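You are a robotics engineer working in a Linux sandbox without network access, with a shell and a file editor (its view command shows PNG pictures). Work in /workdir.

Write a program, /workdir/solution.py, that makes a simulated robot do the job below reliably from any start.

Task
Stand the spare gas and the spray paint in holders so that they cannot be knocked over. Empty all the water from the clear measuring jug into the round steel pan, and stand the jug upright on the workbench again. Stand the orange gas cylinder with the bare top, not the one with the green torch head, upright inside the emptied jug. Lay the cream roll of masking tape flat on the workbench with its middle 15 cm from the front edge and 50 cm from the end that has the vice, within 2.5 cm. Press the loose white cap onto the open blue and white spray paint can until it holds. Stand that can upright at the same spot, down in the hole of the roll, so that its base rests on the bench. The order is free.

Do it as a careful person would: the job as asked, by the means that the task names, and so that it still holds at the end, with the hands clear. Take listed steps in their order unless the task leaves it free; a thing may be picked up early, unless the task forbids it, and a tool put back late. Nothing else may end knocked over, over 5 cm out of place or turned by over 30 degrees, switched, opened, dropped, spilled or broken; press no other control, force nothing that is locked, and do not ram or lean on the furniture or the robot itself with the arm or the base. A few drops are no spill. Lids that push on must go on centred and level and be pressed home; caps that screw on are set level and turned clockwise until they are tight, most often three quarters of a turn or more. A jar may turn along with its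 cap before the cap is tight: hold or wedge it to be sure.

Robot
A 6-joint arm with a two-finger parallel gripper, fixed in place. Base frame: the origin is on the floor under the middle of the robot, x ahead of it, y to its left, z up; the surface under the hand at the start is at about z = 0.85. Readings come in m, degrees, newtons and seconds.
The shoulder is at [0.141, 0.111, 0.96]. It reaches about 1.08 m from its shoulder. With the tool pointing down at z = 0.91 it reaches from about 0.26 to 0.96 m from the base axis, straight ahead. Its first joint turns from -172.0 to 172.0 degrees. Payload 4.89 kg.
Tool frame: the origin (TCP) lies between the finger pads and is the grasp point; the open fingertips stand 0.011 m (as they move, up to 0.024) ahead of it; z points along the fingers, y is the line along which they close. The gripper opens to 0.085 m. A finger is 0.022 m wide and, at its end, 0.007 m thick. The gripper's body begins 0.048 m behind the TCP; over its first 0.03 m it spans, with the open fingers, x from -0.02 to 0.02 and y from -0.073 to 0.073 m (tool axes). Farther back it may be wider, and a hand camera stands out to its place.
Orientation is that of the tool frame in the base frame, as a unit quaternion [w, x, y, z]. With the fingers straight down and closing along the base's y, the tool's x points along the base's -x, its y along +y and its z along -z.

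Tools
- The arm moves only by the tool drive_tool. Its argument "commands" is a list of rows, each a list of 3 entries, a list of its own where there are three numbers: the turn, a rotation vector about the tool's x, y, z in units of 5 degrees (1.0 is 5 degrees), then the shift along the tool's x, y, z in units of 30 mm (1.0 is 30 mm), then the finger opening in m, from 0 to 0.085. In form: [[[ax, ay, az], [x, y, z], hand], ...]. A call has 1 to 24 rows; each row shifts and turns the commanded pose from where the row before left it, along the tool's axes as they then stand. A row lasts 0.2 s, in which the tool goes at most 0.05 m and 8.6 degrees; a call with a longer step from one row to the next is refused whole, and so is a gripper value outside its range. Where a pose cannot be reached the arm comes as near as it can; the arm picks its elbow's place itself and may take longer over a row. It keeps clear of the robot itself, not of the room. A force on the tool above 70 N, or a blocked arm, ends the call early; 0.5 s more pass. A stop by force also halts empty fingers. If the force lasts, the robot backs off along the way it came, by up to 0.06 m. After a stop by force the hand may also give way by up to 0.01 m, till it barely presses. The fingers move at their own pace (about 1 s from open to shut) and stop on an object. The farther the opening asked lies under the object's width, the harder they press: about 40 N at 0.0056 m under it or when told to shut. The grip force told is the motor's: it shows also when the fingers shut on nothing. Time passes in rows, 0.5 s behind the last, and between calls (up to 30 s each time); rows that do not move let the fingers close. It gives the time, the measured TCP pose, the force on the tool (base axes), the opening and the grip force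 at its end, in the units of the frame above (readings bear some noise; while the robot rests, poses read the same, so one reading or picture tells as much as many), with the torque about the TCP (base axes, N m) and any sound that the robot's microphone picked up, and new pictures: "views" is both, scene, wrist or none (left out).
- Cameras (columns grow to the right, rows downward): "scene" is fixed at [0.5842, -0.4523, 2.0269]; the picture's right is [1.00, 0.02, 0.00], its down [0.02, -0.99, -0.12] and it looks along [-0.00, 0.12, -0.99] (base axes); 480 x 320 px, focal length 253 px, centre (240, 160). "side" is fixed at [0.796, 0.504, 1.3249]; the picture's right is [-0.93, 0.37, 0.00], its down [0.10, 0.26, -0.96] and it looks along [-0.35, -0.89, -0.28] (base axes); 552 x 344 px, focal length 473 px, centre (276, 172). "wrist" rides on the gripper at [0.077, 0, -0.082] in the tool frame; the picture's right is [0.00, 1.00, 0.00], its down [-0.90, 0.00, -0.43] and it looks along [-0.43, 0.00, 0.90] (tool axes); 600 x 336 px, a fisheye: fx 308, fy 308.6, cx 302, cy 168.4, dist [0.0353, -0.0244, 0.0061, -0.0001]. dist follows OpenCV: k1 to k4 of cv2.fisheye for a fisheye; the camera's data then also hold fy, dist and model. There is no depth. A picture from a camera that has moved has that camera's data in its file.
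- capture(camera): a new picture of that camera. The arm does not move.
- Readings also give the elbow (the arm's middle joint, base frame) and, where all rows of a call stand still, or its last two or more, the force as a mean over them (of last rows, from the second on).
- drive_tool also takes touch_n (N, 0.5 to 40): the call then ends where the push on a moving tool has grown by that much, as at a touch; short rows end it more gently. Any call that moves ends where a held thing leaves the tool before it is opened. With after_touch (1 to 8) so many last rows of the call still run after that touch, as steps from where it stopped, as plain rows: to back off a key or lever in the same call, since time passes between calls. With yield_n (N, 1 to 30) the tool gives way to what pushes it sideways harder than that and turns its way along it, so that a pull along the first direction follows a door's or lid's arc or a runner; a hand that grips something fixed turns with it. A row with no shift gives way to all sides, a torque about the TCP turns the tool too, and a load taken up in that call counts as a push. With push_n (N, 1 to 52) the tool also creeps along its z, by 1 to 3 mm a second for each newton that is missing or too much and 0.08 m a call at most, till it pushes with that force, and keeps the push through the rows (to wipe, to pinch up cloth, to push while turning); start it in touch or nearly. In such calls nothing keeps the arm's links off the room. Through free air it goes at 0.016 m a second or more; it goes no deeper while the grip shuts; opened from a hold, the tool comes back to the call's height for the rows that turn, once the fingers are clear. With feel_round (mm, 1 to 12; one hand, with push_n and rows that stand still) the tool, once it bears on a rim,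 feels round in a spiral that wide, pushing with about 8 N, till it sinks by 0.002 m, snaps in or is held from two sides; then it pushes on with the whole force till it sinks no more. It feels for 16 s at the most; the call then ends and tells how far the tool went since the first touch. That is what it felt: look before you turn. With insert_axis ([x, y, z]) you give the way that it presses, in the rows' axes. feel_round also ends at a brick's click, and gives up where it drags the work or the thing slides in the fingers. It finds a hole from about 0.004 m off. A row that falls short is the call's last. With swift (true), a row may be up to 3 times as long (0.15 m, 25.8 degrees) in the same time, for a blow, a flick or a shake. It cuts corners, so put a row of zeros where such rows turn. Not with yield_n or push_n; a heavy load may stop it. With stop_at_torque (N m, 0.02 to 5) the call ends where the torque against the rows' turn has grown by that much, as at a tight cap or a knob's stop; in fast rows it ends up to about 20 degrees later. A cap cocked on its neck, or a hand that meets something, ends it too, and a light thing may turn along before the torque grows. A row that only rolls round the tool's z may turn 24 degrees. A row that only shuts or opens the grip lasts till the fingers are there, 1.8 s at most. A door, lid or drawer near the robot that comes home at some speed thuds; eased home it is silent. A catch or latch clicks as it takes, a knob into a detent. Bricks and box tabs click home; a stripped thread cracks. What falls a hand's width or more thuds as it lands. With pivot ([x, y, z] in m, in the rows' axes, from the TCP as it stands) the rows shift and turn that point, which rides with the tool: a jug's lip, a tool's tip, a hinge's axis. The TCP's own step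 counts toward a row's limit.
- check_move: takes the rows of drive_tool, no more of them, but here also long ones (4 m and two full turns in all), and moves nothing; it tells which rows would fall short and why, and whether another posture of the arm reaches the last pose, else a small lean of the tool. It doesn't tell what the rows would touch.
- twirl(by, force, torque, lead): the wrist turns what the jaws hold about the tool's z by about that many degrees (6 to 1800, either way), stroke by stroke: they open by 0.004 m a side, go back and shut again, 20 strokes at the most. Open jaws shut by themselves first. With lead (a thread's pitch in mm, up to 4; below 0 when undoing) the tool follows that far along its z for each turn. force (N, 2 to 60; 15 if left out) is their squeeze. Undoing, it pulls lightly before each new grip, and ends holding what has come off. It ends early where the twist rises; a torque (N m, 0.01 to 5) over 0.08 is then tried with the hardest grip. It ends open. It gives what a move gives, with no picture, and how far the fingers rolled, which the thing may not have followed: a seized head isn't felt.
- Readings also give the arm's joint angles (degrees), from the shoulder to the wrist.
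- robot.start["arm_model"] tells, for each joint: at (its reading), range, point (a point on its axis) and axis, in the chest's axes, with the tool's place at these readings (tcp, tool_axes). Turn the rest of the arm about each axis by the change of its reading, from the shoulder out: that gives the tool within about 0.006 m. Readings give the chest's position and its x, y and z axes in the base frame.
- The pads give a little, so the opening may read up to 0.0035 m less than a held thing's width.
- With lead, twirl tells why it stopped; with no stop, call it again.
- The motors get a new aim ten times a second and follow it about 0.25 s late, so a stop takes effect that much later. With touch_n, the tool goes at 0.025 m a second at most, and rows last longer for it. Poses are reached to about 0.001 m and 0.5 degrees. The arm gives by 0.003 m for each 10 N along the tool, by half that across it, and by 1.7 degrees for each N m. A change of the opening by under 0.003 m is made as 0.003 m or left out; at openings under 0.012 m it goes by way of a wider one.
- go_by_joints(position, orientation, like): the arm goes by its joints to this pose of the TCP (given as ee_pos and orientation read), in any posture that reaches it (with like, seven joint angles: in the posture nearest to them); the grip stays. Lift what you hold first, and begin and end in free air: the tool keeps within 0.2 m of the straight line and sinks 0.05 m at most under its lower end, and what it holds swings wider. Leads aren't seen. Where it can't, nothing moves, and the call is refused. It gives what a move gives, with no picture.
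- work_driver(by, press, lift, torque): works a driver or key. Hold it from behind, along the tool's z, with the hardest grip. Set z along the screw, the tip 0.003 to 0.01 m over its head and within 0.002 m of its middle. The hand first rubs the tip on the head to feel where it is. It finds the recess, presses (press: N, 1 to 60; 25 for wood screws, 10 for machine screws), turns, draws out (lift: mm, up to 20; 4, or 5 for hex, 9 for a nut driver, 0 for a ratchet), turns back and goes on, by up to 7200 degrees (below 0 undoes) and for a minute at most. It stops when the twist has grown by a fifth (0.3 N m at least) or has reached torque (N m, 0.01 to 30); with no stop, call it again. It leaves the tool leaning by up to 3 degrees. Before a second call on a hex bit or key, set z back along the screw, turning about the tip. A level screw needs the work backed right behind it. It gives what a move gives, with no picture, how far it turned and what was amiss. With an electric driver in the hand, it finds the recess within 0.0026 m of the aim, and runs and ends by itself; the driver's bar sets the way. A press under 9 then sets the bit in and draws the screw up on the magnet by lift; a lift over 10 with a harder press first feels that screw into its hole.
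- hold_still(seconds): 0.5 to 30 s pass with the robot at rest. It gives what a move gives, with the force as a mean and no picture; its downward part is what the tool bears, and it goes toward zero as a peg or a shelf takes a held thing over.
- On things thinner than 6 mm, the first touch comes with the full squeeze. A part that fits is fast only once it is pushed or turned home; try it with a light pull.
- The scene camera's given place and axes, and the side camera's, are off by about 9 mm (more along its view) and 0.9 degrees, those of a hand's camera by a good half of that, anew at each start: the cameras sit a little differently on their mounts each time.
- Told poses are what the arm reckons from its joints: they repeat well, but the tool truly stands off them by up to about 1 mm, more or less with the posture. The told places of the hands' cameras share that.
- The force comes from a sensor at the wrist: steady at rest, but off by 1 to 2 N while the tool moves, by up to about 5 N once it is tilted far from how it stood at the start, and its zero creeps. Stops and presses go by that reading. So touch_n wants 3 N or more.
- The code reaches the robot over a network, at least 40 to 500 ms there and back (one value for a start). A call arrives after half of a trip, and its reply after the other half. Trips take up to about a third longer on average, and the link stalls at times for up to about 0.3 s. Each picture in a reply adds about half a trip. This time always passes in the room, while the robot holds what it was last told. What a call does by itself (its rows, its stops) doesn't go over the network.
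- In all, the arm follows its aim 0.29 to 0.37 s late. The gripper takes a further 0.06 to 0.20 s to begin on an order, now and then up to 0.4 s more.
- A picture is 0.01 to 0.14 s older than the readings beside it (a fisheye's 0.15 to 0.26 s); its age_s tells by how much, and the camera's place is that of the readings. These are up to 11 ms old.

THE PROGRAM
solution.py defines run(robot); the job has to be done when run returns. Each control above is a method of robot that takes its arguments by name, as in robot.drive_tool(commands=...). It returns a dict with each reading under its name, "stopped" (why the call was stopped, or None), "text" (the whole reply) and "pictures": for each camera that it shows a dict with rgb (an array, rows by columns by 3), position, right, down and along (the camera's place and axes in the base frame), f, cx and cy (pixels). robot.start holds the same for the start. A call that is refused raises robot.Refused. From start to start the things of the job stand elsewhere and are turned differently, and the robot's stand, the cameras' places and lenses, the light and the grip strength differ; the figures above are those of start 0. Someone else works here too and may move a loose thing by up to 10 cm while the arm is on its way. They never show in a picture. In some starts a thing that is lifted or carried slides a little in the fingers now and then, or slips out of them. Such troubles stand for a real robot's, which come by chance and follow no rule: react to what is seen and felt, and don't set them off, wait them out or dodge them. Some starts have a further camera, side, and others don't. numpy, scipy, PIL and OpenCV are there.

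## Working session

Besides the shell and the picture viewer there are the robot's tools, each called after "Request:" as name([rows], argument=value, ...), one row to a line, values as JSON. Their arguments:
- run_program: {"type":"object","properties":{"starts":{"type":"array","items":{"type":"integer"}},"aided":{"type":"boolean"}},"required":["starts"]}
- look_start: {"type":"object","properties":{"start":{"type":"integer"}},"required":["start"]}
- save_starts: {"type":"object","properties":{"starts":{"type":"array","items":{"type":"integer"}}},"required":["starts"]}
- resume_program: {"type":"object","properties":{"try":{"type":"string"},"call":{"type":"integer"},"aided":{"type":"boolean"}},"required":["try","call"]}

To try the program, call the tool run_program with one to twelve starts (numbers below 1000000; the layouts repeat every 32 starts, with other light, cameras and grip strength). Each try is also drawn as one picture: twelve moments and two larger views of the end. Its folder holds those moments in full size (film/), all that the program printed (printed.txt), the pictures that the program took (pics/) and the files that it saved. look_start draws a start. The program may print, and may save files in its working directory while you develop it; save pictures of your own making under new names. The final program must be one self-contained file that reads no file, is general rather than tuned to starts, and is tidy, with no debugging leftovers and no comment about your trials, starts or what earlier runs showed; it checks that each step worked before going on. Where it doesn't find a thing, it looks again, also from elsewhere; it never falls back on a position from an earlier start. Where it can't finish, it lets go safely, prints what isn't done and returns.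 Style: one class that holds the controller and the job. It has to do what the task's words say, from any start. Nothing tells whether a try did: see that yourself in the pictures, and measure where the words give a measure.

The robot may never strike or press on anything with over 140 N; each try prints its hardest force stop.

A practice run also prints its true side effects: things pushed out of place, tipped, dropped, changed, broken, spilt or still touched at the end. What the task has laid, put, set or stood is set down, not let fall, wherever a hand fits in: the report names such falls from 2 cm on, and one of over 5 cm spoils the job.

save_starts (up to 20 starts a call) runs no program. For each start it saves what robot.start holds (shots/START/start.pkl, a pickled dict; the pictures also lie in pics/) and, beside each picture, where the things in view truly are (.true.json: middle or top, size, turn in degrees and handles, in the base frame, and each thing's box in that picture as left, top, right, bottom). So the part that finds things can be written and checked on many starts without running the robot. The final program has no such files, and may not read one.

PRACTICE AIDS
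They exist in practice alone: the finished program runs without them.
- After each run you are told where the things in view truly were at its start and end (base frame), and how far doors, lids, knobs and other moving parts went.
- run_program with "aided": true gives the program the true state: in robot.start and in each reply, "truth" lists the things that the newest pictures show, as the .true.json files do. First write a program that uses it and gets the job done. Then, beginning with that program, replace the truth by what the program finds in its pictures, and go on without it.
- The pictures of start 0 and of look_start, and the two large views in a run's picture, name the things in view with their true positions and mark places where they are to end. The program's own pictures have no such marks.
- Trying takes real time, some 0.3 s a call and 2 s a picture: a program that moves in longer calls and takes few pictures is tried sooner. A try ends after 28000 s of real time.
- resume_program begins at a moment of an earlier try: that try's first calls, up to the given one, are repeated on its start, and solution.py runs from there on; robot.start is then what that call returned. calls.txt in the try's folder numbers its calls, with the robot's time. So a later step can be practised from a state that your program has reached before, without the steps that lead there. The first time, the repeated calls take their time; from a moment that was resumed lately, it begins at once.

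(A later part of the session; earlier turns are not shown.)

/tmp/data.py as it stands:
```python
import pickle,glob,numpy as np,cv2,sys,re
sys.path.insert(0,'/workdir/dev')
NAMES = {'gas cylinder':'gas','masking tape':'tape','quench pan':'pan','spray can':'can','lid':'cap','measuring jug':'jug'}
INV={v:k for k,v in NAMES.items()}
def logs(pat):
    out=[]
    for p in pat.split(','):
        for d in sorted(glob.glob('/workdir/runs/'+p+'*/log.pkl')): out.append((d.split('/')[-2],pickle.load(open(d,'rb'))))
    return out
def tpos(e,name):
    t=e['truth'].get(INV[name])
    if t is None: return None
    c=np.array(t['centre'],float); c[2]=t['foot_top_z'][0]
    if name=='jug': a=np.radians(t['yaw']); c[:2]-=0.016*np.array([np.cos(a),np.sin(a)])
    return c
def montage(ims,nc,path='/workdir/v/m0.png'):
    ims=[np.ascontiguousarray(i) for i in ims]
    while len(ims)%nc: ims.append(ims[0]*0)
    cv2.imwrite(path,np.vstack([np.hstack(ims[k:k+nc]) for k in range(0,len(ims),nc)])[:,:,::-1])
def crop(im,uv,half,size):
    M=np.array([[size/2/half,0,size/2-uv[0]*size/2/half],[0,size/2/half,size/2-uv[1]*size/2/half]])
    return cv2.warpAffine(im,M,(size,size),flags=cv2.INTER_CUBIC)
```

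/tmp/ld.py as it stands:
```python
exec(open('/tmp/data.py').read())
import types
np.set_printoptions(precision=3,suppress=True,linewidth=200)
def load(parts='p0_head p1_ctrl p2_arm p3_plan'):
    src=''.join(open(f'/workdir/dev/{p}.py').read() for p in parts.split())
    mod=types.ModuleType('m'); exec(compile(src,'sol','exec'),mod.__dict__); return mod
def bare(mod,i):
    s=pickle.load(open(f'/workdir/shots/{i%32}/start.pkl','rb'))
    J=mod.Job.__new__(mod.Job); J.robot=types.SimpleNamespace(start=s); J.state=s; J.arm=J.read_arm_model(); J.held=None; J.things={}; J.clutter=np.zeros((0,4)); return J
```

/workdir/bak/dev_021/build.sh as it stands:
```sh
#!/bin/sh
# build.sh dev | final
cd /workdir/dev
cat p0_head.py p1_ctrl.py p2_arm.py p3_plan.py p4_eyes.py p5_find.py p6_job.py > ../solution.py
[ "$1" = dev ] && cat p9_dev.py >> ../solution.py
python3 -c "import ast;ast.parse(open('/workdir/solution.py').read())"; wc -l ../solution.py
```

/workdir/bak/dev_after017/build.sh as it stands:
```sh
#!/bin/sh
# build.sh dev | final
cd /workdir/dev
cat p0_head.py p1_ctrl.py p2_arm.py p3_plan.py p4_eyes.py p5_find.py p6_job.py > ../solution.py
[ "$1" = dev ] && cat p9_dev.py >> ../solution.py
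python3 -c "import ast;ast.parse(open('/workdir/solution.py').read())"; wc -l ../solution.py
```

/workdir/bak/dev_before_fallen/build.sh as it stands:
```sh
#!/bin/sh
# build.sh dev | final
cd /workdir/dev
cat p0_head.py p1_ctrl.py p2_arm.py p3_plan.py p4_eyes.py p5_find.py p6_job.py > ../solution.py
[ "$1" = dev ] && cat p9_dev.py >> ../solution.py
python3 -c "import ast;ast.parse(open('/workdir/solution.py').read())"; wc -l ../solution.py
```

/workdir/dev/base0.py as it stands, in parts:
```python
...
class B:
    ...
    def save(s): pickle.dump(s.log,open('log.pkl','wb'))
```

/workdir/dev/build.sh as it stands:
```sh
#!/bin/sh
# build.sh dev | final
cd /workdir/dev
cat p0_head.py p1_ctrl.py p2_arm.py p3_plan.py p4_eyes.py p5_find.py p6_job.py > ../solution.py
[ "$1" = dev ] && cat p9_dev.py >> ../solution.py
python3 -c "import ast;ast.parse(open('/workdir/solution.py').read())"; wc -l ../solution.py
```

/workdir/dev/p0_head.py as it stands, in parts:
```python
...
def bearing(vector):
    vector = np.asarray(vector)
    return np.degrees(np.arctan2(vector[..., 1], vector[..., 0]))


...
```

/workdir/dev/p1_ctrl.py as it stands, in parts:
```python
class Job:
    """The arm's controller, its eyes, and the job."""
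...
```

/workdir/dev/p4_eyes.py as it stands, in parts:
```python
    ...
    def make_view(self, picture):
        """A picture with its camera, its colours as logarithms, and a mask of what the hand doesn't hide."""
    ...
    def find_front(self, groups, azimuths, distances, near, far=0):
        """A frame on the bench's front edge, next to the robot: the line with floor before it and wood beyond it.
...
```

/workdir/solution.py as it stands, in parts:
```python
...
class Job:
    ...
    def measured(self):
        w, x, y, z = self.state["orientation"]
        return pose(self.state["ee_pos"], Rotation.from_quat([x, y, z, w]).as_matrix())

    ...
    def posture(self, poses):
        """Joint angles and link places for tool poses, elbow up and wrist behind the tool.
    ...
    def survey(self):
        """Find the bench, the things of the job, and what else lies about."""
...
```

```bash
cd /workdir && echo >> dev/p2_arm.py && dev/build.sh final && diff solution.py bak/final_021.py; cp solution.py bak/final_024.py
```

```text
1425 ../solution.py
522d521
< 
```

Request:
run_program(starts=[332,333,334,335,336,337,338,339,340,341,342,343], aided=false)

```text
start 332: the program ran to its end; ended at 13 s after 16 calls; force stops 0; side effects: none; picture: runs/024_start332/film.png
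truly, at the start (base frame, m): measuring jug middle [0.62, -0.23, 0.922], turned 84.0 degrees; quench pan middle [0.534, -0.705, 0.9], turned -131.0 degrees; workbench top top [0.813, -0.318, 0.85], turned -135.0 degrees; gas cylinder middle [0.77, -0.044, 0.988], turned 5.0 degrees; masking tape middle [0.272, -0.788, 0.862], turned 155.0 degrees; spray can middle [0.431, -0.312, 0.939], turned 33.0 degrees; vice jaw middle [0.028, -0.551, 0.92], slid to 0.0 (shut 0.0, open 0.08); vice screw bar middle [-0.025, -0.498, 0.896], turned to 0.0 degrees (shut 0.0, open 200.0); lid middle [0.212, -0.453, 0.876], turned -135.0 degrees
truly, at the end (base frame, m): measuring jug middle [0.62, -0.23, 0.922], turned 84.0 degrees; quench pan middle [0.534, -0.705, 0.9], turned -131.0 degrees; workbench top top [0.813, -0.318, 0.85], turned -135.0 degrees; gas cylinder middle [0.77, -0.044, 0.988], turned 5.0 degrees; masking tape middle [0.272, -0.788, 0.862], turned 155.0 degrees; spray can middle [0.431, -0.312, 0.939], turned 33.0 degrees; vice jaw middle [0.028, -0.551, 0.92], slid to 0.0 (shut 0.0, open 0.08); vice screw bar middle [-0.025, -0.498, 0.896], turned to 0.0 degrees (shut 0.0, open 200.0); lid middle [0.212, -0.453, 0.876], turned -135.0 degrees
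truly, parts that move: vice jaw slides from 0 (shut) to 80 (open) mm: 0 at the start, 0 to 0 on the way, 0 at the end; vice screw bar turns from 0 (shut) to 200 (open) degrees: 0 at the start, 0 to 0 on the way, 0 at the end
Trouble: the arm fell short of a pose
Trouble: the arm fell short of a pose
Trouble: the arm fell short of a pose
Trouble: the arm fell short of a pose
Trouble: the arm fell short of a pose
Trouble: the arm fell short of a pose
Not done: find the bench and its things.

start 333: the program ran to its end; ended at 638 s after 261 calls; force stops 0; side effects: spray paint/cap on the floor; picture: runs/024_start333/film.png
truly, at the start (base frame, m): measuring jug middle [0.577, -0.235, 0.922], turned 180.0 degrees; quench pan middle [0.738, -0.72, 0.9], turned 154.0 degrees; workbench top top [0.884, -0.389, 0.85], turned -135.0 degrees; gas cylinder middle [0.734, -0.11, 0.988], turned 96.0 degrees; masking tape middle [0.434, -0.835, 0.862], turned 50.0 degrees; spray can middle [0.469, -0.364, 0.939], turned 103.0 degrees; lid middle [0.283, -0.523, 0.876], turned -135.0 degrees
truly, at the end (base frame, m): measuring jug middle [0.616, -0.266, 0.922], turned 64.0 degrees; quench pan middle [0.738, -0.72, 0.9], turned 154.0 degrees; workbench top top [0.884, -0.389, 0.85], turned -135.0 degrees; gas cylinder middle [0.612, -0.279, 0.992], turned 96.0 degrees; masking tape middle [0.424, -0.496, 0.862], turned 166.0 degrees; spray can middle [0.423, -0.496, 0.939], turned 73.0 degrees
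truly, parts that move: vice jaw slides from 0 (shut) to 80 (open) mm: 0 at the start, 0 to 0 on the way, 0 at the end; vice screw bar turns from 0 (shut) to 200 (open) degrees: 0 at the start, 0 to 0 on the way, 0 at the end
Trouble: the cap slipped out of the fingers
Trouble: the cap slipped out of the fingers
Trouble: can't find the cap standing on the bench
Trouble: can't find the cap standing on the bench
Trouble: can't find the cap standing on the bench
Trouble: can't find the cap standing on the bench
Not done: press the cap onto the can.

start 334: the program ran to its end; ended at 197 s after 63 calls; force stops 0; side effects: none; picture: runs/024_start334/film.png
truly, at the start (base frame, m): measuring jug middle [0.574, -0.225, 0.922], turned -106.0 degrees; quench pan middle [0.605, -0.773, 0.9], turned 138.0 degrees; workbench top top [0.849, -0.353, 0.85], turned -135.0 degrees; gas cylinder middle [0.703, -0.014, 0.988], turned 173.0 degrees; masking tape middle [0.305, -0.75, 0.862], turned -52.0 degrees; spray can middle [0.361, -0.327, 0.939], turned -125.0 degrees; vice jaw middle [0.063, -0.587, 0.92], slid to 0.0 (shut 0.0, open 0.08); vice screw bar middle [0.011, -0.534, 0.896], turned to 0.0 degrees (shut 0.0, open 200.0); lid middle [0.248, -0.488, 0.876], turned -135.0 degrees
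truly, at the end (base frame, m): measuring jug middle [0.574, -0.225, 0.922], turned -106.0 degrees; quench pan middle [0.605, -0.773, 0.9], turned 138.0 degrees; workbench top top [0.849, -0.353, 0.85], turned -135.0 degrees; gas cylinder middle [0.703, -0.014, 0.988], turned 173.0 degrees; masking tape middle [0.305, -0.75, 0.862], turned -52.0 degrees; spray can middle [0.361, -0.327, 0.939], turned -125.0 degrees; lid middle [0.248, -0.488, 0.876], turned -135.0 degrees; vice jaw middle [0.063, -0.587, 0.92], slid to 0.0 (shut 0.0, open 0.08)
truly, parts that move: vice jaw slides from 0 (shut) to 80 (open) mm: 0 at the start, 0 to 0 on the way, 0 at the end; vice screw bar turns from 0 (shut) to 200 (open) degrees: 0 at the start, 0 to 0 on the way, 0 at the end
Trouble: the arm fell short of a pose
Trouble: can't make out the bench's end by the vice
Trouble: can't make out the bench's end by the vice
Trouble: can't make out the bench's end by the vice
Trouble: can't make out the bench's end by the vice
Not done: find the bench and its things.

start 335: the program ran to its end; ended at 410 s after 156 calls; force stops 0; side effects: none; picture: runs/024_start335/film.png
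truly, at the start (base frame, m): measuring jug middle [0.635, -0.187, 0.922], turned 41.0 degrees; quench pan middle [0.771, -0.758, 0.9], turned 145.0 degrees; workbench top top [0.919, -0.353, 0.85], turned -135.0 degrees; gas cylinder middle [0.882, -0.13, 0.988], turned 51.0 degrees; masking tape middle [0.474, -0.751, 0.862], turned -146.0 degrees; spray can middle [0.574, -0.351, 0.939], turned -125.0 degrees
truly, at the end (base frame, m): measuring jug middle [0.668, -0.203, 0.922], turned 61.0 degrees; quench pan middle [0.771, -0.758, 0.9], turned 145.0 degrees; workbench top top [0.919, -0.353, 0.85], turned -135.0 degrees; gas cylinder middle [0.664, -0.219, 0.992], turned 51.0 degrees; masking tape middle [0.46, -0.458, 0.862], turned -101.0 degrees; spray can middle [0.46, -0.454, 0.939], turned -110.0 degrees; lid middle [0.46, -0.454, 1.023], turned -119.0 degrees
truly, parts that move: vice jaw slides from 0 (shut) to 80 (open) mm: 0 at the start, 0 to 0 on the way, 0 at the end; vice screw bar turns from 0 (shut) to 200 (open) degrees: 0 at the start, 0 to 0 on the way, 0 at the end
The job is done.

start 336: the program ran to its end; ended at 413 s after 154 calls; force stops 0; side effects: none; picture: runs/024_start336/film.png
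truly, at the start (base frame, m): measuring jug middle [0.57, -0.188, 0.922], turned 75.0 degrees; quench pan middle [0.7, -0.795, 0.9], turned -37.0 degrees; workbench top top [0.849, -0.353, 0.85], turned -135.0 degrees; gas cylinder middle [0.718, -0.288, 0.988], turned -36.0 degrees; masking tape middle [0.437, -0.479, 0.862], turned -28.0 degrees; spray can middle [0.388, -0.284, 0.939], turned -136.0 degrees
truly, at the end (base frame, m): measuring jug middle [0.598, -0.206, 0.922], turned 62.0 degrees; quench pan middle [0.7, -0.795, 0.9], turned -37.0 degrees; workbench top top [0.849, -0.353, 0.85], turned -135.0 degrees; gas cylinder middle [0.594, -0.221, 0.992], turned -81.0 degrees; masking tape middle [0.391, -0.459, 0.862], turned -58.0 degrees; spray can middle [0.393, -0.458, 0.939], turned -135.0 degrees; lid middle [0.393, -0.458, 1.023], turned -119.0 degrees
truly, parts that move: vice jaw slides from 0 (shut) to 80 (open) mm: 0 at the start, 0 to 0 on the way, 0 at the end; vice screw bar turns from 0 (shut) to 200 (open) degrees: 0 at the start, 0 to 0 on the way, 0 at the end
The job is done.

start 337: the program ran to its end; ended at 550 s after 197 calls; force stops 0; side effects: none; picture: runs/024_start337/film.png
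truly, at the start (base frame, m): measuring jug middle [0.546, 0.237, 0.922], turned -82.0 degrees; quench pan middle [0.897, 0.019, 0.9], turned -78.0 degrees; workbench top top [0.7, 0.4, 0.85], turned -90.0 degrees; gas cylinder middle [0.466, 0.435, 0.988], turned -93.0 degrees; masking tape middle [0.617, -0.225, 0.862], turned -83.0 degrees; spray can middle [0.358, 0.344, 0.939], turned 140.0 degrees
truly, at the end (base frame, m): measuring jug middle [0.577, 0.269, 0.922], turned -42.0 degrees; quench pan middle [0.897, 0.019, 0.9], turned -78.0 degrees; workbench top top [0.7, 0.4, 0.85], turned -90.0 degrees; gas cylinder middle [0.574, 0.278, 0.992], turned -84.0 degrees; masking tape middle [0.45, 0.002, 0.862], turned -68.0 degrees; spray can middle [0.448, 0.002, 0.939], turned 111.0 degrees; brazed steel bracket middle [0.754, 0.37, 0.94], turned -90.0 degrees; lid middle [0.448, 0.002, 1.023], turned -74.0 degrees; welding magnet middle [0.766, 0.388, 0.925], turned -90.0 degrees; fire brick middle [0.748, 0.362, 0.882], turned -111.0 degrees
truly, parts that move: vice jaw slides from 0 (shut) to 80 (open) mm: 0 at the start, 0 to 0 on the way, 0 at the end; vice screw bar turns from 0 (shut) to 200 (open) degrees: 0 at the start, 0 to 0 on the way, 0 at the end
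Trouble: the gas slipped out of the fingers
Trouble: the gas slipped out of the fingers
The job is done.

start 338: the program ran to its end; ended at 476 s after 174 calls; force stops 0; side effects: none; picture: runs/024_start338/film.png
truly, at the start (base frame, m): measuring jug middle [0.679, -0.193, 0.922], turned -68.0 degrees; quench pan middle [0.708, -0.781, 0.9], turned 154.0 degrees; workbench top top [0.884, -0.389, 0.85], turned -135.0 degrees; gas cylinder middle [0.812, -0.101, 0.988], turned -40.0 degrees; masking tape middle [0.211, -0.788, 0.862], turned -71.0 degrees; spray can middle [0.496, -0.386, 0.939], turned -24.0 degrees
truly, at the end (base frame, m): measuring jug middle [0.677, -0.203, 0.922], turned -118.0 degrees; quench pan middle [0.708, -0.781, 0.9], turned 154.0 degrees; workbench top top [0.884, -0.389, 0.85], turned -135.0 degrees; gas cylinder middle [0.689, -0.19, 0.992], turned -40.0 degrees; masking tape middle [0.424, -0.495, 0.862], turned -101.0 degrees; spray can middle [0.423, -0.494, 0.939], turned -23.0 degrees
truly, parts that move: vice jaw slides from 0 (shut) to 80 (open) mm: 0 at the start, 0 to 0 on the way, 0 at the end; vice screw bar turns from 0 (shut) to 200 (open) degrees: 0 at the start, 0 to 0 on the way, 0 at the end
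The job is done.

start 339: the program ran to its end; ended at 501 s after 183 calls; force stops 0; side effects: none; picture: runs/024_start339/film.png
truly, at the start (base frame, m): measuring jug middle [0.604, -0.066, 0.922], turned 55.0 degrees; quench pan middle [0.68, -0.698, 0.9], turned -10.0 degrees; workbench top top [0.813, -0.318, 0.85], turned -135.0 degrees; gas cylinder middle [0.707, -0.154, 0.988], turned 142.0 degrees; masking tape middle [0.219, -0.604, 0.862], turned 137.0 degrees; spray can middle [0.435, -0.32, 0.939], turned 93.0 degrees; lid middle [0.212, -0.453, 0.876], turned -135.0 degrees
truly, at the end (base frame, m): measuring jug middle [0.727, 0.003, 0.922], turned 80.0 degrees; quench pan middle [0.68, -0.698, 0.9], turned -10.0 degrees; workbench top top [0.813, -0.318, 0.85], turned -135.0 degrees; gas cylinder middle [0.725, -0.016, 0.992], turned 142.0 degrees; masking tape middle [0.353, -0.423, 0.862], turned 77.0 degrees; spray can middle [0.353, -0.423, 0.939], turned 94.0 degrees
truly, parts that move: vice jaw slides from 0 (shut) to 80 (open) mm: 0 at the start, 0 to 0 on the way, 0 at the end; vice screw bar turns from 0 (shut) to 200 (open) degrees: 0 at the start, 0 to 0 on the way, 0 at the end
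The job is done.

start 340: the program ran to its end; ended at 458 s after 172 calls; force stops 0; side effects: none; picture: runs/024_start340/film.png
truly, at the start (base frame, m): measuring jug middle [0.674, -0.205, 0.922], turned 8.0 degrees; quench pan middle [0.614, -0.699, 0.9], turned -94.0 degrees; workbench top top [0.778, -0.354, 0.85], turned -135.0 degrees; gas cylinder middle [0.433, -0.194, 0.988], turned 144.0 degrees; masking tape middle [0.269, -0.84, 0.862], turned 158.0 degrees; spray can middle [0.404, -0.345, 0.939], turned -136.0 degrees
truly, at the end (base frame, m): measuring jug middle [0.695, -0.166, 0.922], turned 40.0 degrees; quench pan middle [0.614, -0.699, 0.9], turned -94.0 degrees; workbench top top [0.778, -0.354, 0.85], turned -135.0 degrees; gas cylinder middle [0.686, -0.174, 0.992], turned 115.0 degrees; masking tape middle [0.319, -0.461, 0.862], turned -131.0 degrees; spray can middle [0.319, -0.459, 0.939], turned -151.0 degrees; brazed steel bracket middle [0.795, -0.413, 0.94], turned -135.0 degrees; welding magnet middle [0.816, -0.409, 0.925], turned -135.0 degrees
truly, parts that move: vice jaw slides from 0 (shut) to 80 (open) mm: 0 at the start, 0 to 0 on the way, 0 at the end; vice screw bar turns from 0 (shut) to 200 (open) degrees: 0 at the start, 0 to 0 on the way, 0 at the end
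The job is done.

start 341: the program ran to its end; ended at 428 s after 152 calls; force stops 0; side effects: none; picture: runs/024_start341/film.png
truly, at the start (base frame, m): measuring jug middle [0.62, -0.349, 0.922], turned -51.0 degrees; quench pan middle [0.684, -0.722, 0.9], turned -34.0 degrees; gas cylinder middle [0.827, -0.085, 0.988], turned 17.0 degrees; masking tape middle [0.438, -0.587, 0.862], turned -45.0 degrees; spray can middle [0.392, -0.311, 0.939], turned -120.0 degrees
truly, at the end (base frame, m): measuring jug middle [0.615, -0.267, 0.922], turned -161.0 degrees; quench pan middle [0.684, -0.722, 0.9], turned -34.0 degrees; workbench top top [0.849, -0.354, 0.85], turned -135.0 degrees; gas cylinder middle [0.632, -0.265, 0.992], turned 17.0 degrees; masking tape middle [0.387, -0.464, 0.862], turned -16.0 degrees; spray can middle [0.388, -0.462, 0.939], turned -120.0 degrees; lid middle [0.388, -0.462, 1.023], turned -119.0 degrees; brazed steel bracket middle [0.866, -0.413, 0.94], turned -135.0 degrees; welding magnet middle [0.886, -0.409, 0.925], turned -135.0 degrees
truly, parts that move: vice jaw slides from 0 (shut) to 80 (open) mm: 0 at the start, 0 to 0 on the way, 0 at the end; vice screw bar turns from 0 (shut) to 200 (open) degrees: 0 at the start, 0 to 0 on the way, 0 at the end
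The job is done.

start 342: the program ran to its end; ended at 598 s after 232 calls; force stops 0; side effects: none; picture: runs/024_start342/film.png
truly, at the start (base frame, m): measuring jug middle [0.635, -0.26, 0.922], turned 55.0 degrees; quench pan middle [0.745, -0.674, 0.9], turned -100.0 degrees; workbench top top [0.849, -0.283, 0.85], turned -135.0 degrees; gas cylinder middle [0.676, -0.039, 0.988], turned -123.0 degrees; masking tape middle [0.43, -0.789, 0.862], turned 115.0 degrees; spray can middle [0.549, -0.431, 0.939], turned -106.0 degrees; vice jaw middle [0.063, -0.516, 0.92], slid to 0.0 (shut 0.0, open 0.08); lid middle [0.248, -0.417, 0.876], turned -135.0 degrees; vice screw bar middle [0.011, -0.463, 0.896], turned to 0.0 degrees (shut 0.0, open 200.0)
truly, at the end (base frame, m): measuring jug middle [0.663, -0.265, 0.922], turned 109.0 degrees; quench pan middle [0.745, -0.674, 0.9], turned -100.0 degrees; workbench top top [0.849, -0.283, 0.85], turned -135.0 degrees; gas cylinder middle [0.669, -0.281, 0.992], turned -135.0 degrees; masking tape middle [0.392, -0.388, 0.862], turned 112.0 degrees; spray can middle [0.394, -0.389, 0.939], turned -105.0 degrees; lid middle [0.394, -0.389, 1.023], turned -119.0 degrees; brazed steel bracket middle [0.866, -0.342, 0.94], turned -135.0 degrees; welding magnet middle [0.886, -0.338, 0.925], turned -135.0 degrees; fire brick middle [0.856, -0.343, 0.882], turned -156.0 degrees
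truly, parts that move: vice jaw slides from 0 (shut) to 80 (open) mm: 0 at the start, 0 to 0 on the way, 0 at the end; vice screw bar turns from 0 (shut) to 200 (open) degrees: 0 at the start, 0 to 0 on the way, 0 at the end
Trouble: the gas slipped out of the fingers
Trouble: the can met something on its way down
The job is done.

start 343: the program ran to its end; ended at 466 s after 172 calls; force stops 0; side effects: none; picture: runs/024_start343/film.png
truly, at the start (base frame, m): measuring jug middle [0.579, -0.344, 0.922], turned 156.0 degrees; quench pan middle [0.715, -0.805, 0.9], turned 31.0 degrees; workbench top top [0.849, -0.424, 0.85], turned -135.0 degrees; gas cylinder middle [0.793, -0.16, 0.988], turned 129.0 degrees; masking tape middle [0.412, -0.771, 0.862], turned -137.0 degrees; spray can middle [0.464, -0.437, 0.939], turned 174.0 degrees
truly, at the end (base frame, m): measuring jug middle [0.618, -0.341, 0.922], turned 59.0 degrees; quench pan middle [0.715, -0.805, 0.9], turned 31.0 degrees; workbench top top [0.849, -0.424, 0.85], turned -135.0 degrees; gas cylinder middle [0.612, -0.356, 0.992], turned 114.0 degrees; masking tape middle [0.39, -0.531, 0.862], turned -92.0 degrees; spray can middle [0.39, -0.529, 0.939], turned 145.0 degrees; lid middle [0.39, -0.529, 1.023], turned -119.0 degrees; brazed steel bracket middle [0.866, -0.483, 0.94], turned -135.0 degrees
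truly, parts that move: vice jaw slides from 0 (shut) to 80 (open) mm: 0 at the start, 0 to 0 on the way, 0 at the end; vice screw bar turns from 0 (shut) to 200 (open) degrees: 0 at the start, 0 to 0 on the way, 0 at the end
The job is done.
```

```bash
cd /workdir; ls runs/024_start332 runs/024_start332/pics; cut -c1-260 runs/024_start332/calls.txt | head -20; echo; cut -c1-200 runs/024_start334/calls.txt | head -12; cat /tmp/h.py | head -50
```

```text
runs/024_start332:
calls.txt
film
film.png
pics
printed.txt
solution.py

runs/024_start332/pics:
000_scene.json
000_scene.png
000_side.json
000_side.png
000_wrist.json
000_wrist.png
001_scene.json
001_scene.png
002_wrist.json
002_wrist.png
004_scene.json
004_scene.png
005_wrist.json
005_wrist.png
007_scene.json
007_scene.png
008_wrist.json
008_wrist.png
010_scene.json
010_scene.png
011_wrist.json
011_wrist.png
013_scene.json
013_scene.png
014_wrist.json
014_wrist.png
1 0.2 s capture
2 0.7 s capture
3 2.4 s drive_tool
4 2.8 s capture
5 3.3 s capture
6 4.8 s drive_tool
7 5.1 s capture
8 5.7 s capture
9 7.2 s drive_tool
10 7.5 s capture
11 8.1 s capture
12 9.5 s drive_tool
13 9.9 s capture
14 10.4 s capture
15 11.9 s drive_tool
16 13.1 s drive_tool

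1 0.1 s capture
2 0.3 s capture
3 1.6 s drive_tool
4 1.8 s capture
5 2.0 s capture
6 5.8 s drive_tool
7 9.7 s drive_tool
8 9.8 s capture
9 12.8 s drive_tool
10 13.0 s capture
11 16.8 s drive_tool
12 17.0 s capture
exec(open('/tmp/ld.py').read())
import time
from scipy.spatial.transform import Rotation
m=load('p0_head p1_ctrl p2_arm p3_plan p4_eyes p5_find p6_job')
def runs(pat):
    for p in pat.split(','):
        for d in sorted(glob.glob('/workdir/runs/'+p+'*/log.pkl')): yield d.split('/')[-2],pickle.load(open(d,'rb'))
def job(n,e):
    s=pickle.load(open(f"/workdir/shots/{int(n.split('start')[1])%32}/start.pkl",'rb'))
    J=m.Job(types.SimpleNamespace(start=s)); 
    for k in 'mount wood front bench clutter'.split(): setattr(J,k,e[k])
    J.things=dict(e["things"]); J.litter=e.get("litter",J.litter); J.emptied=e['emptied']; return J
def view(J,e):
    q=Rotation.from_matrix(e['T'][:3,:3]).as_quat()
    J.state=dict(ee_pos=e['T'][:3,3],orientation=[q[3],*q[:3]],opening=e['opening']); J.held=e['held']; J.grip=e['grip']; J.aimed=e['T']
    v=J.make_view(e['pic']); v.rgb=e['pic']['rgb']; return v
def tframe(e,name):
    t=e['truth'][INV[name]]; return m.pose(tpos(e,name),m.turn('z',t['yaw']+180 if name=='jug' else 0))
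def surveyed(n,L):
    J=job(n,L[8]); V=[view(J,e) for e in L[2:8]]; return J,V
MO=pickle.load(open('/tmp/mounts.pkl','rb'))
def old_surveyed(n,L):
    e=L[0]; b=e['truth']['workbench top']; u=m.heading(b['yaw']+180.); v=m.heading(b['yaw']+90.)
    B=np.eye(4); B[:3,0]=u;B[:3,1]=v;B[:3,3]=np.array(b['top'])-0.9*u-0.4*v
    d=dict(mount=MO[n],wood={},front=None,bench=B,clutter=np.zeros((0,4)),things={},emptied=False)
    J=job(n,d); F=B.copy(); F[:3,0]=np.cross(F[:3,1],[0,0,1]); F[:3,3]+=F[:3,0]*((J.arm.base-F[:3,3])@F[:3,0]); J.front=F
    E=[e for e in L if e['tag']=='survey']
    V=[view(J,dict(e,grip=None)) for e in E]
    P=m.apply(J.front,m.grid(np.arange(-.4,.6,.011),np.arange(.05,.7,.011)).reshape(-1,3))
    for oh in (True,False):
        J.wood[oh]=np.median(np.concatenate([m.sample(v.tone,m.project(v,P))[m.sample(v.seen,m.project(v,P))>.99] for v in V if v.on_hand==oh]),0)
    return J,[v for v in V if v.on_hand],E[-1]
def surveys(pat):
    for n,L in runs(pat):
        if n[:3]<='011': J,V,e=old_surveyed(n,L)
        else: J,V=surveyed(n,L); e=L[7]
        yield n,J,V,e,L
def centres(J):
    cs=m.apply(J.front,m.grid(np.arange(-1,1,.01),np.arange(.03,.78,.01)).reshape(-1,3)); return cs[m.norm(cs[:,:2]-J.arm.base[:2])<1.2]
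```

Request:
save_starts(starts=[332,333,334])

```text
shots/332: start.pkl, pics/000_scene.true.json, pics/000_wrist.true.json, pics/000_side.true.json
shots/333: start.pkl, pics/000_scene.true.json, pics/000_wrist.true.json, pics/000_side.true.json
shots/334: start.pkl, pics/000_scene.true.json, pics/000_wrist.true.json, pics/000_side.true.json
```

```bash
cd /workdir && cat /tmp/ld.py; python3 - <<'E'
from PIL import Image
W=Image.new('RGB',(1440,600))
for j,s in enumerate((332,334)):
    for i,n in enumerate(('001_scene','002_wrist')):
        W.paste(Image.open(f'runs/024_start{s}/pics/{n}.png').convert('RGB').resize((480,300)),(480*i,300*j))
    import glob
    f=sorted(glob.glob(f'runs/024_start{s}/pics/*scene.png'))[2]
    W.paste(Image.open(f).convert('RGB').resize((480,300)),(960,300*j))
W.save('v/m0.png')
E
cat > /tmp/ff.py <<'E'
exec(open('/tmp/ld.py').read())
m=load('p0_head p1_ctrl p2_arm p3_plan p4_eyes p5_find p6_job')
for n in (332,333,334):
    s=pickle.load(open(f'/workdir/shots/{n}/start.pkl','rb'))
    J=m.Job(types.SimpleNamespace(start=s))
    sc=[J.make_view(s['pictures']['scene'])]; wr=[J.make_view(s['pictures']['wrist'])]
    for g in ([sc,wr],[sc],[wr]):
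        F=J.find_front(g,np.arange(-105.0,106.0,3.0),np.arange(0.12,0.6,0.01),15,45)
        print(n,len(g),round(float(m.bearing(F[:3,1])),1),round(float((F[:3,3]-J.arm.base)@F[:3,1]),3))
    print(s['ee_pos'],s['joint angles'] if 'joint angles' in s else list(s))
E
python3 /tmp/ff.py
```

```text
exec(open('/tmp/data.py').read())
import types
np.set_printoptions(precision=3,suppress=True,linewidth=200)
def load(parts='p0_head p1_ctrl p2_arm p3_plan'):
    src=''.join(open(f'/workdir/dev/{p}.py').read() for p in parts.split())
    mod=types.ModuleType('m'); exec(compile(src,'sol','exec'),mod.__dict__); return mod
def bare(mod,i):
    s=pickle.load(open(f'/workdir/shots/{i%32}/start.pkl','rb'))
    J=mod.Job.__new__(mod.Job); J.robot=types.SimpleNamespace(start=s); J.state=s; J.arm=J.read_arm_model(); J.held=None; J.things={}; J.clutter=np.zeros((0,4)); return J
332 2 -45.0 0.33
332 1 -45.0 0.33
332 1 -21.0 0.28
[0.0599, -0.4705, 1.2009] [-106.6, -4.9, 0.0, 86.2, 81.3, 90.0, -106.6]
333 2 -42.0 0.47
333 1 -36.0 0.51
333 1 -45.0 0.46
[0.4426, -0.3435, 1.2221] [-57.0, 1.7, 0.0, 76.6, 78.3, 90.0, -57.1]
334 2 -48.0 0.34
334 1 -36.0 0.44
334 1 18.0 0.45
[0.0915, -0.4654, 1.2003] [-102.8, -5.5, 0.0, 86.7, 81.2, 90.0, -102.9]
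```

View /workdir/v/m0.png

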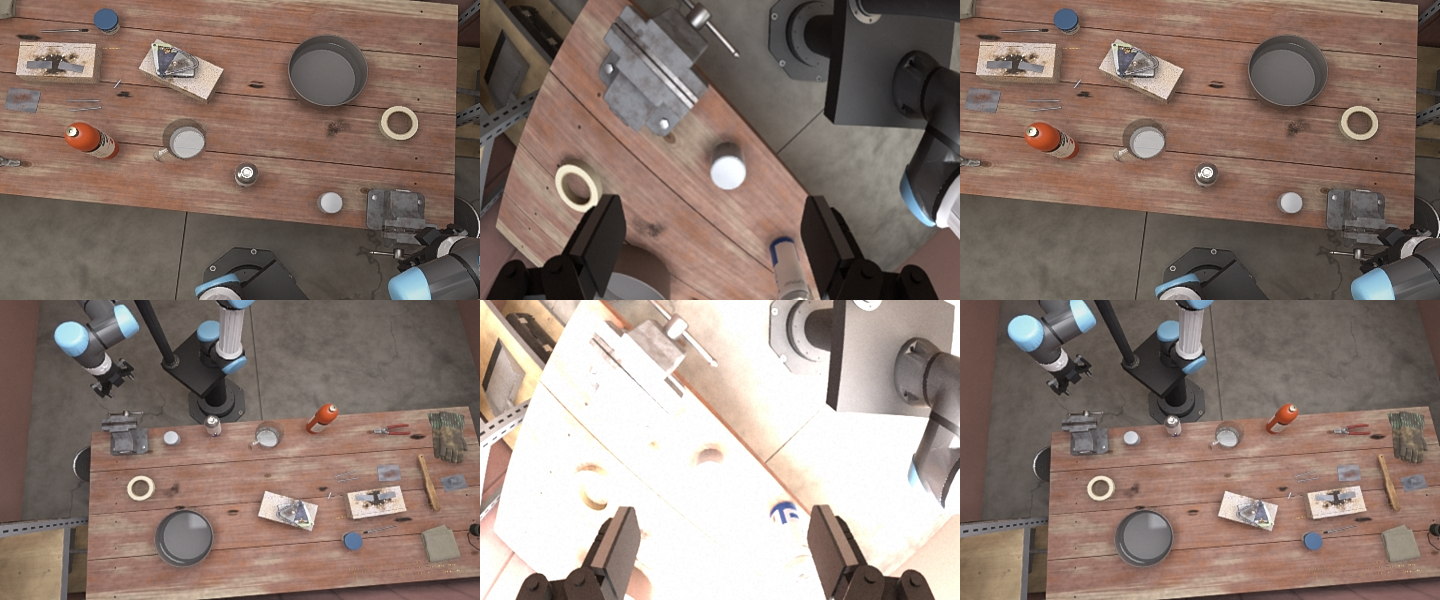

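```bash
cd /workdir && python3 - <<'E'
from PIL import Image
import glob, numpy as np
fs=sorted(glob.glob('runs/024_start334/pics/*wrist.png'))
print(len(fs),[ (f[-13:-10],int(np.array(Image.open(f).convert('L')).mean())) for f in fs])
W=Image.new('RGB',(1440,400))
for i,f in enumerate(fs[:1]+fs[2:9]):
    W.paste(Image.open(f).convert('RGB').resize((360,200)),(360*(i%4),200*(i//4)))
W.save('v/m0.png')
E
cat runs/024_start334/pics/002_wrist.json | tr -d ' \n'; echo; cat dev/p9_dev.py
```

```text
30 [('000', 209), ('002', 213), ('005', 208), ('009', 224), ('011', 240), ('014', 231), ('016', 238), ('019', 231), ('021', 230), ('023', 225), ('027', 240), ('029', 237), ('032', 236), ('034', 237), ('037', 235), ('039', 234), ('041', 233), ('043', 239), ('046', 238), ('048', 235), ('051', 234), ('053', 224), ('056', 235), ('058', 233), ('062', 224), ('064', 240), ('066', 236), ('069', 237), ('071', 231), ('073', 236)]
{"position":[0.0147,-0.4662,1.2827],"right":[-0.0006,1.0,0.002],"down":[0.903,-0.0003,0.4296],"along":[0.4296,0.002,-0.903],"f":308.0,"cx":302.0,"cy":168.4,"fy":308.6,"dist":[0.0353,-0.0244,0.0061,-0.0001],"model":"fisheye","age_s":0.201}


NAMES = {'gas cylinder':'gas','masking tape':'tape','quench pan':'pan','spray can':'can','lid':'cap','measuring jug':'jug'}
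def run(robot):
    import pickle, sys, traceback, time, inspect
    out = open('out.txt', 'w'); real = sys.stdout; sys.stdout = out
    job = Job(robot); log = []; truth = {}
    cap0 = robot.capture
    def look(camera="wrist"):
        rep = cap0(camera=camera)
        for t in rep.get("truth", []): truth[t["name"]] = t
        tag = "/".join([f.function for f in inspect.stack()[1:6] if f.function not in ("look_at", "look_over", "<listcomp>", "attempt", "run", "<lambda>")][:3])
        log.append(dict(tag=tag, cam=camera, pic=rep["pictures"][camera], T=job.measured(), opening=job.state["opening"], held=job.held, grip=job.grip, truth=dict(truth), seen=[t["name"] for t in rep.get("truth", [])], t=job.state["t"], emptied=job.emptied, things=dict(job.things), mount=job.mount, wood=dict(job.wood), front=job.front, bench=job.bench, clutter=job.clutter, litter=job.litter))
        return job.make_view(rep["pictures"][camera])
    job.look = look
    find0 = job.find
    def find(name, views, points, count, likely=()):
        f = find0(name, views, points, count, likely); s = f"   [{len(log)-1}] {job.state['t']} {log[-1]['tag']} {name} "
        if f is None: s += "NOT FOUND"
        else:
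            s += f"{np.round(f[:3,3],4).tolist()} e{job.fit(name, views, f)[1]:.2f} c{job.colour_match(name, views, f[None])[0]:.2f}" + (f" FALLEN{tilt(f)}" if tilt(f) else "")
            t = truth.get({v: k for k, v in NAMES.items()}[name])
            if t:
                c = np.array(t["centre"]) - (0.0155 * heading(t["yaw"]) if name == "jug" else 0)
                s += f" err {1000*norm(c[:2]-middle(name, f)[:2]):.1f}" + (f" yaw {wrap(bearing(f[:3,0])-t['yaw']-180):.0f}" if name == "jug" else "") + (f" TILT {t['tilt']}" if t["tilt"] > 3 else "")
        print(s); return f
    job.find = find
    feel0 = job.feel
    def feel(target, force=4.0, expected=0.0):
        r = feel0(target, force, expected)
        if r: print(f"      feel {job.held} short {r:.4f} {job.state['force']}")
        return r
    job.feel = feel
    weigh0 = job.weigh
    def weigh():
        w = weigh0()
        if job.held: print(f"      weigh {job.held} {w - job.tare:.1f} grip {job.state['finger_force']}")
        return w
    job.weigh = weigh
    send0 = job.send
    def send(poses, touch=None):
        held, grip = job.held, job.grip
        try: return send0(poses, touch)
        finally:
            h = [l for l in job.state["text"].split("\n") if l.startswith("heard") or "out of reach" in l]
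            if held and not job.held: print("      SLIP", held, job.state["t"], (job.measured() @ np.linalg.inv(grip))[:3, 3].round(3), [f.function for f in inspect.stack()[1:7]])
            if h: print("      ", job.state["t"], h, job.state["force"])
    job.send = send
    if "rig" in globals(): rig(job, robot)
    try:
        job.run()
        if job.bench is not None: print("spot", job.spot()[:2, 3].round(4), "posts", len(job.clutter), "cpu", round(time.process_time()))
    except Exception:
        traceback.print_exc(file=out)
    finally:
        sys.stdout = real; out.close()
        pickle.dump(log, open('log.pkl', 'wb'))
```

View /workdir/v/m0.png

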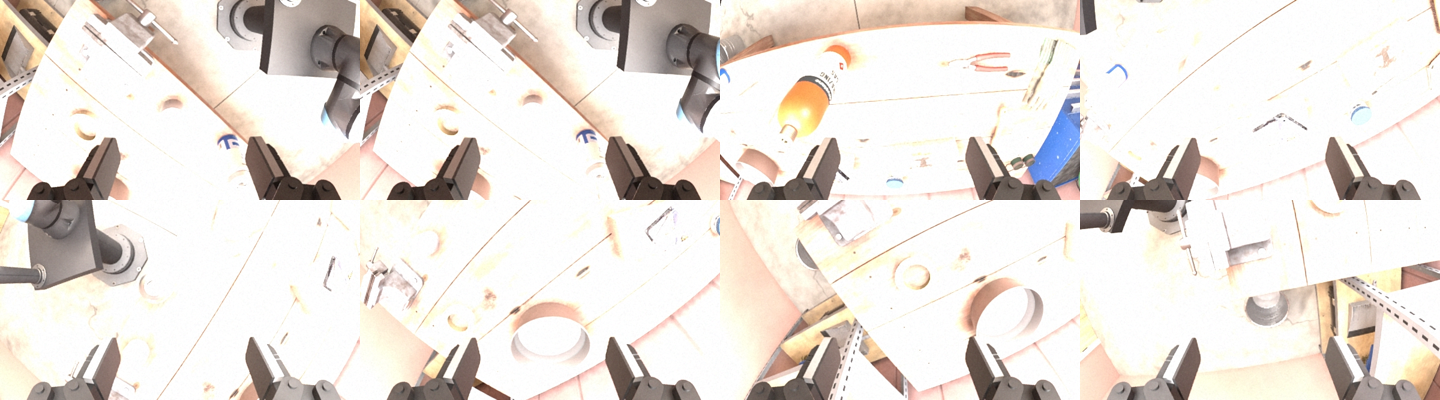

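Request:
save_starts(starts=[400,401,402,403,404,405,406,407,408,409,410,411,412,413,414,415,416,417,418,419])

```text
shots/400: start.pkl, pics/000_scene.true.json, pics/000_wrist.true.json, pics/000_side.true.json
shots/401: start.pkl, pics/000_scene.true.json, pics/000_wrist.true.json, pics/000_side.true.json
shots/402: start.pkl, pics/000_scene.true.json, pics/000_wrist.true.json, pics/000_side.true.json
shots/403: start.pkl, pics/000_scene.true.json, pics/000_wrist.true.json, pics/000_side.true.json
shots/404: start.pkl, pics/000_scene.true.json, pics/000_wrist.true.json, pics/000_side.true.json
shots/405: start.pkl, pics/000_scene.true.json, pics/000_wrist.true.json, pics/000_side.true.json
shots/406: start.pkl, pics/000_scene.true.json, pics/000_wrist.true.json, pics/000_side.true.json
shots/407: start.pkl, pics/000_scene.true.json, pics/000_wrist.true.json, pics/000_side.true.json
shots/408: start.pkl, pics/000_scene.true.json, pics/000_wrist.true.json, pics/000_side.true.json
shots/409: start.pkl, pics/000_scene.true.json, pics/000_wrist.true.json, pics/000_side.true.json
shots/410: start.pkl, pics/000_scene.true.json, pics/000_wrist.true.json, pics/000_side.true.json
shots/411: start.pkl, pics/000_scene.true.json, pics/000_wrist.true.json, pics/000_side.true.json
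shots/412: start.pkl, pics/000_scene.true.json, pics/000_wrist.true.json, pics/000_side.true.json
shots/413: start.pkl, pics/000_scene.true.json, pics/000_wrist.true.json, pics/000_side.true.json
shots/414: start.pkl, pics/000_scene.true.json, pics/000_wrist.true.json, pics/000_side.true.json
shots/415: start.pkl, pics/000_scene.true.json, pics/000_wrist.true.json, pics/000_side.true.json
shots/416: start.pkl, pics/000_scene.true.json, pics/000_wrist.true.json, pics/000_side.true.json
shots/417: start.pkl, pics/000_scene.true.json, pics/000_wrist.true.json, pics/000_side.true.json
shots/418: start.pkl, pics/000_scene.true.json, pics/000_wrist.true.json, pics/000_side.true.json
shots/419: start.pkl, pics/000_scene.true.json, pics/000_wrist.true.json, pics/000_side.true.json
```

Request:
save_starts(starts=[420,421,422,423,424,425,426,427,428,429,430,431,432,433,434,435,436,437,438,439])

```text
shots/420: start.pkl, pics/000_scene.true.json, pics/000_wrist.true.json, pics/000_side.true.json
shots/421: start.pkl, pics/000_scene.true.json, pics/000_wrist.true.json, pics/000_side.true.json
shots/422: start.pkl, pics/000_scene.true.json, pics/000_wrist.true.json, pics/000_side.true.json
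shots/423: start.pkl, pics/000_scene.true.json, pics/000_wrist.true.json, pics/000_side.true.json
shots/424: start.pkl, pics/000_scene.true.json, pics/000_wrist.true.json, pics/000_side.true.json
shots/425: start.pkl, pics/000_scene.true.json, pics/000_wrist.true.json, pics/000_side.true.json
shots/426: start.pkl, pics/000_scene.true.json, pics/000_wrist.true.json, pics/000_side.true.json
shots/427: start.pkl, pics/000_scene.true.json, pics/000_wrist.true.json, pics/000_side.true.json
shots/428: start.pkl, pics/000_scene.true.json, pics/000_wrist.true.json, pics/000_side.true.json
shots/429: start.pkl, pics/000_scene.true.json, pics/000_wrist.true.json, pics/000_side.true.json
shots/430: start.pkl, pics/000_scene.true.json, pics/000_wrist.true.json, pics/000_side.true.json
shots/431: start.pkl, pics/000_scene.true.json, pics/000_wrist.true.json, pics/000_side.true.json
shots/432: start.pkl, pics/000_scene.true.json, pics/000_wrist.true.json, pics/000_side.true.json
shots/433: start.pkl, pics/000_scene.true.json, pics/000_wrist.true.json, pics/000_side.true.json
shots/434: start.pkl, pics/000_scene.true.json, pics/000_wrist.true.json, pics/000_side.true.json
shots/435: start.pkl, pics/000_scene.true.json, pics/000_wrist.true.json, pics/000_side.true.json
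shots/436: start.pkl, pics/000_scene.true.json, pics/000_wrist.true.json, pics/000_side.true.json
shots/437: start.pkl, pics/000_scene.true.json, pics/000_wrist.true.json, pics/000_side.true.json
shots/438: start.pkl, pics/000_scene.true.json, pics/000_wrist.true.json, pics/000_side.true.json
shots/439: start.pkl, pics/000_scene.true.json, pics/000_wrist.true.json, pics/000_side.true.json
```

```bash
cd /workdir && cat > /tmp/expo.py <<'E'
import glob,json,re,numpy as np,pickle,os
from PIL import Image
R={}
for f in glob.glob('/workdir/runs/*_start*/pics/000_wrist.png')+glob.glob('/workdir/shots/*/pics/000_wrist.png'):
    n=int(re.search(r'(?:start|shots/)(\d+)',f).group(1))
    if n in R: continue
    a=np.array(Image.open(f).convert('RGB')); s=np.array(Image.open(f.replace('wrist','scene')).convert('RGB'))
    p=json.load(open(f.replace('.png','.json')))['position']
    R[n]=(np.median(a.mean(-1)),(a.max(-1)>250).mean(),np.median(s.mean(-1)),(s.max(-1)>250).mean(),p)
print(len(R),'starts')
A=np.array([v[:4] for v in R.values()])
print('wrist median pct',np.percentile(A[:,0],[0,2,10,50,90,98,100]).round(),'scene',np.percentile(A[:,2],[0,2,10,50,90,98,100]).round())
print('clipped',[(n,int(v[0]),round(v[1],2),np.round(v[4],2).tolist()) for n,v in sorted(R.items(),key=lambda kv:-kv[1][1])[:7]])
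az={n:np.degrees(np.arctan2(v[4][1]-.111,v[4][0]-.141)) for n,v in R.items()}
print('far round',[(n,n%32,int(a),int(R[n][0])) for n,a in sorted(az.items(),key=lambda kv:kv[1])[:12]], 'other way',sorted(int(a) for a in az.values())[-4:])
E
python3 /tmp/expo.py
```

```text
162 starts
wrist median pct [ 73.  96. 107. 126. 146. 158. 248.] scene [ 80.  94.  99. 113. 126. 134. 157.]
clipped [(334, 248, np.float64(0.6), [0.01, -0.47, 1.28]), (415, 168, np.float64(0.09), [0.1, -0.44, 1.34]), (338, 157, np.float64(0.05), [0.24, -0.22, 1.39]), (16, 172, np.float64(0.04), [0.42, -0.27, 1.31]), (427, 143, np.float64(0.04), [0.12, -0.33, 1.39]), (273, 154, np.float64(0.03), [0.39, 0.11, 1.33]), (418, 158, np.float64(0.03), [0.44, -0.13, 1.31])]
far round [(332, 12, -105, 115), (215, 23, -103, 89), (334, 14, -102, 248), (407, 23, -102, 101), (425, 9, -102, 104), (428, 12, -102, 102), (75, 11, -101, 120), (420, 4, -100, 73), (328, 8, -100, 135), (12, 12, -100, 117), (413, 29, -100, 94), (204, 12, -99, 108)] other way [27, 85, 90, 94]
```

```bash
cd /workdir && dev/build.sh final >/dev/null && cat >> solution.py <<'E'


def run(robot):
    job = Job(robot)
    print(robot.start["joint angles"], job.arm.base.round(3))
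    def send(poses, touch=None):
        steps = np.linalg.inv(np.concatenate([[job.aimed], poses[:-1]])) @ poses
        turns = Rotation.from_matrix(steps[:, :3, :3]).as_rotvec(degrees=True) / 5.0
        rows = [[t.tolist(), s.tolist(), float(job.opening)] for t, s in zip(turns, steps[:, :3, 3] / 0.03)]
        print(job.posture(poses).joints[:6].round(1).tolist(), (poses[:6, :3, 3] - job.aimed[:3, 3]).round(3).tolist())
        print(robot.check_move(commands=rows)["text"][:700])
        r = robot.drive_tool(commands=rows)
        print([l for l in r["text"].split("\n") if "reach" in l], r["joint angles"])
        for d in ([0.02, 0, 0], [0, 0, 0.02], [0, -0.02, 0], [0, 0.02, 0], [-0.02, 0, 0]):
            s = job.measured()[:3, :3].T @ np.array(d) / 0.03
            print(d, robot.check_move(commands=[[[0, 0, 0], s.tolist(), 0.085]] * 4)["text"][:230].replace("\n", " "))
        raise KeyboardInterrupt
    job.send = send
    try:
        job.survey()
    except KeyboardInterrupt:
        pass
    raise SystemError("probe only")
E
```

```text
(no output)
```

Request:
run_program(starts=[332], aided=true)

```text
start 332: the program crashed; ended at 5 s after 9 calls; force stops 0; side effects: none; picture: runs/028_start332/film.png
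truly, at the start (base frame, m): measuring jug middle [0.62, -0.23, 0.922], turned 84.0 degrees; quench pan middle [0.534, -0.705, 0.9], turned -131.0 degrees; workbench top top [0.813, -0.318, 0.85], turned -135.0 degrees; gas cylinder middle [0.77, -0.044, 0.988], turned 5.0 degrees; masking tape middle [0.272, -0.788, 0.862], turned 155.0 degrees; spray can middle [0.431, -0.312, 0.939], turned 33.0 degrees; vice jaw middle [0.028, -0.551, 0.92], slid to 0.0 (shut 0.0, open 0.08); vice screw bar middle [-0.025, -0.498, 0.896], turned to 0.0 degrees (shut 0.0, open 200.0); lid middle [0.212, -0.453, 0.876], turned -135.0 degrees
truly, at the end (base frame, m): measuring jug middle [0.62, -0.23, 0.922], turned 84.0 degrees; quench pan middle [0.534, -0.705, 0.9], turned -131.0 degrees; workbench top top [0.813, -0.318, 0.85], turned -135.0 degrees; gas cylinder middle [0.77, -0.044, 0.988], turned 5.0 degrees; masking tape middle [0.272, -0.788, 0.862], turned 155.0 degrees; spray can middle [0.431, -0.312, 0.939], turned 33.0 degrees; vice jaw middle [0.028, -0.551, 0.92], slid to 0.0 (shut 0.0, open 0.08); vice screw bar middle [-0.025, -0.498, 0.896], turned to 0.0 degrees (shut 0.0, open 200.0); lid middle [0.212, -0.453, 0.876], turned -135.0 degrees
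truly, parts that move: vice jaw slides from 0 (shut) to 80 (open) mm: 0 at the start, 0 to 0 on the way, 0 at the end; vice screw bar turns from 0 (shut) to 200 (open) degrees: 0 at the start, 0 to 0 on the way, 0 at the end
[-106.6, -4.9, 0.0, 86.2, 81.3, 90.0, -106.6] [ 0.06 -0.    0.96]
[[-106.5, -4.6, 83.8, 79.2, 90.0, -106.5], [-106.3, -3.7, 78.7, 75.0, 90.0, -106.3], [-100.8, -1.9, 75.6, 73.8, 90.4, -99.9], [-95.3, -0.4, 74.1, 73.8, 90.9, -93.5], [-89.9, 1.2, 72.5, 73.6, 91.3, -87.3], [-84.7, 2.7, 70.8, 73.3, 91.7, -81.2]] [[0.001, -0.0, 0.014], [0.002, -0.0, 0.043], [0.043, -0.008, 0.052], [0.086, -0.013, 0.052], [0.129, -0.014, 0.052], [0.172, -0.011, 0.052]]
would fall short: row 2 (row 2: the arm would meet the robot's body; short by 0.029 m and 0.0 degrees; another posture of the arm reaches the last pose)
["out of reach, approached as far as the arm can: row 2 (row 2: the arm would meet the robot's body; short by 0.029 m and 0.0 degrees)"] [-106.6, -4.7, 0.0, 84.2, 79.6, 90.0, -106.6]
[0.02, 0, 0] every row is in reach
[0, 0, 0.02] would fall short: row 1, 2, 3, 4 (row 1: the arm would meet the robot's body; short by 0.02 m and 0.0 degrees; another posture of the arm reaches the last pose)
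[0, -0.02, 0] every row is in reach
[0, 0.02, 0] would fall short: row 1, 2, 3, 4 (row 1: the arm would meet the robot's body; short by 0.02 m and 0.0 degrees; another posture of the arm reaches the last pose)
[-0.02, 0, 0] would fall short: row 1, 2, 3, 4 (row 1: the arm would meet the robot's body; short by 0.02 m and 0.0 degrees; another posture of the arm reaches the last pose)
Traceback (most recent call last):
  File "solution.py", line 1448, in run
    raise SystemError("probe only")
SystemError: probe only
```

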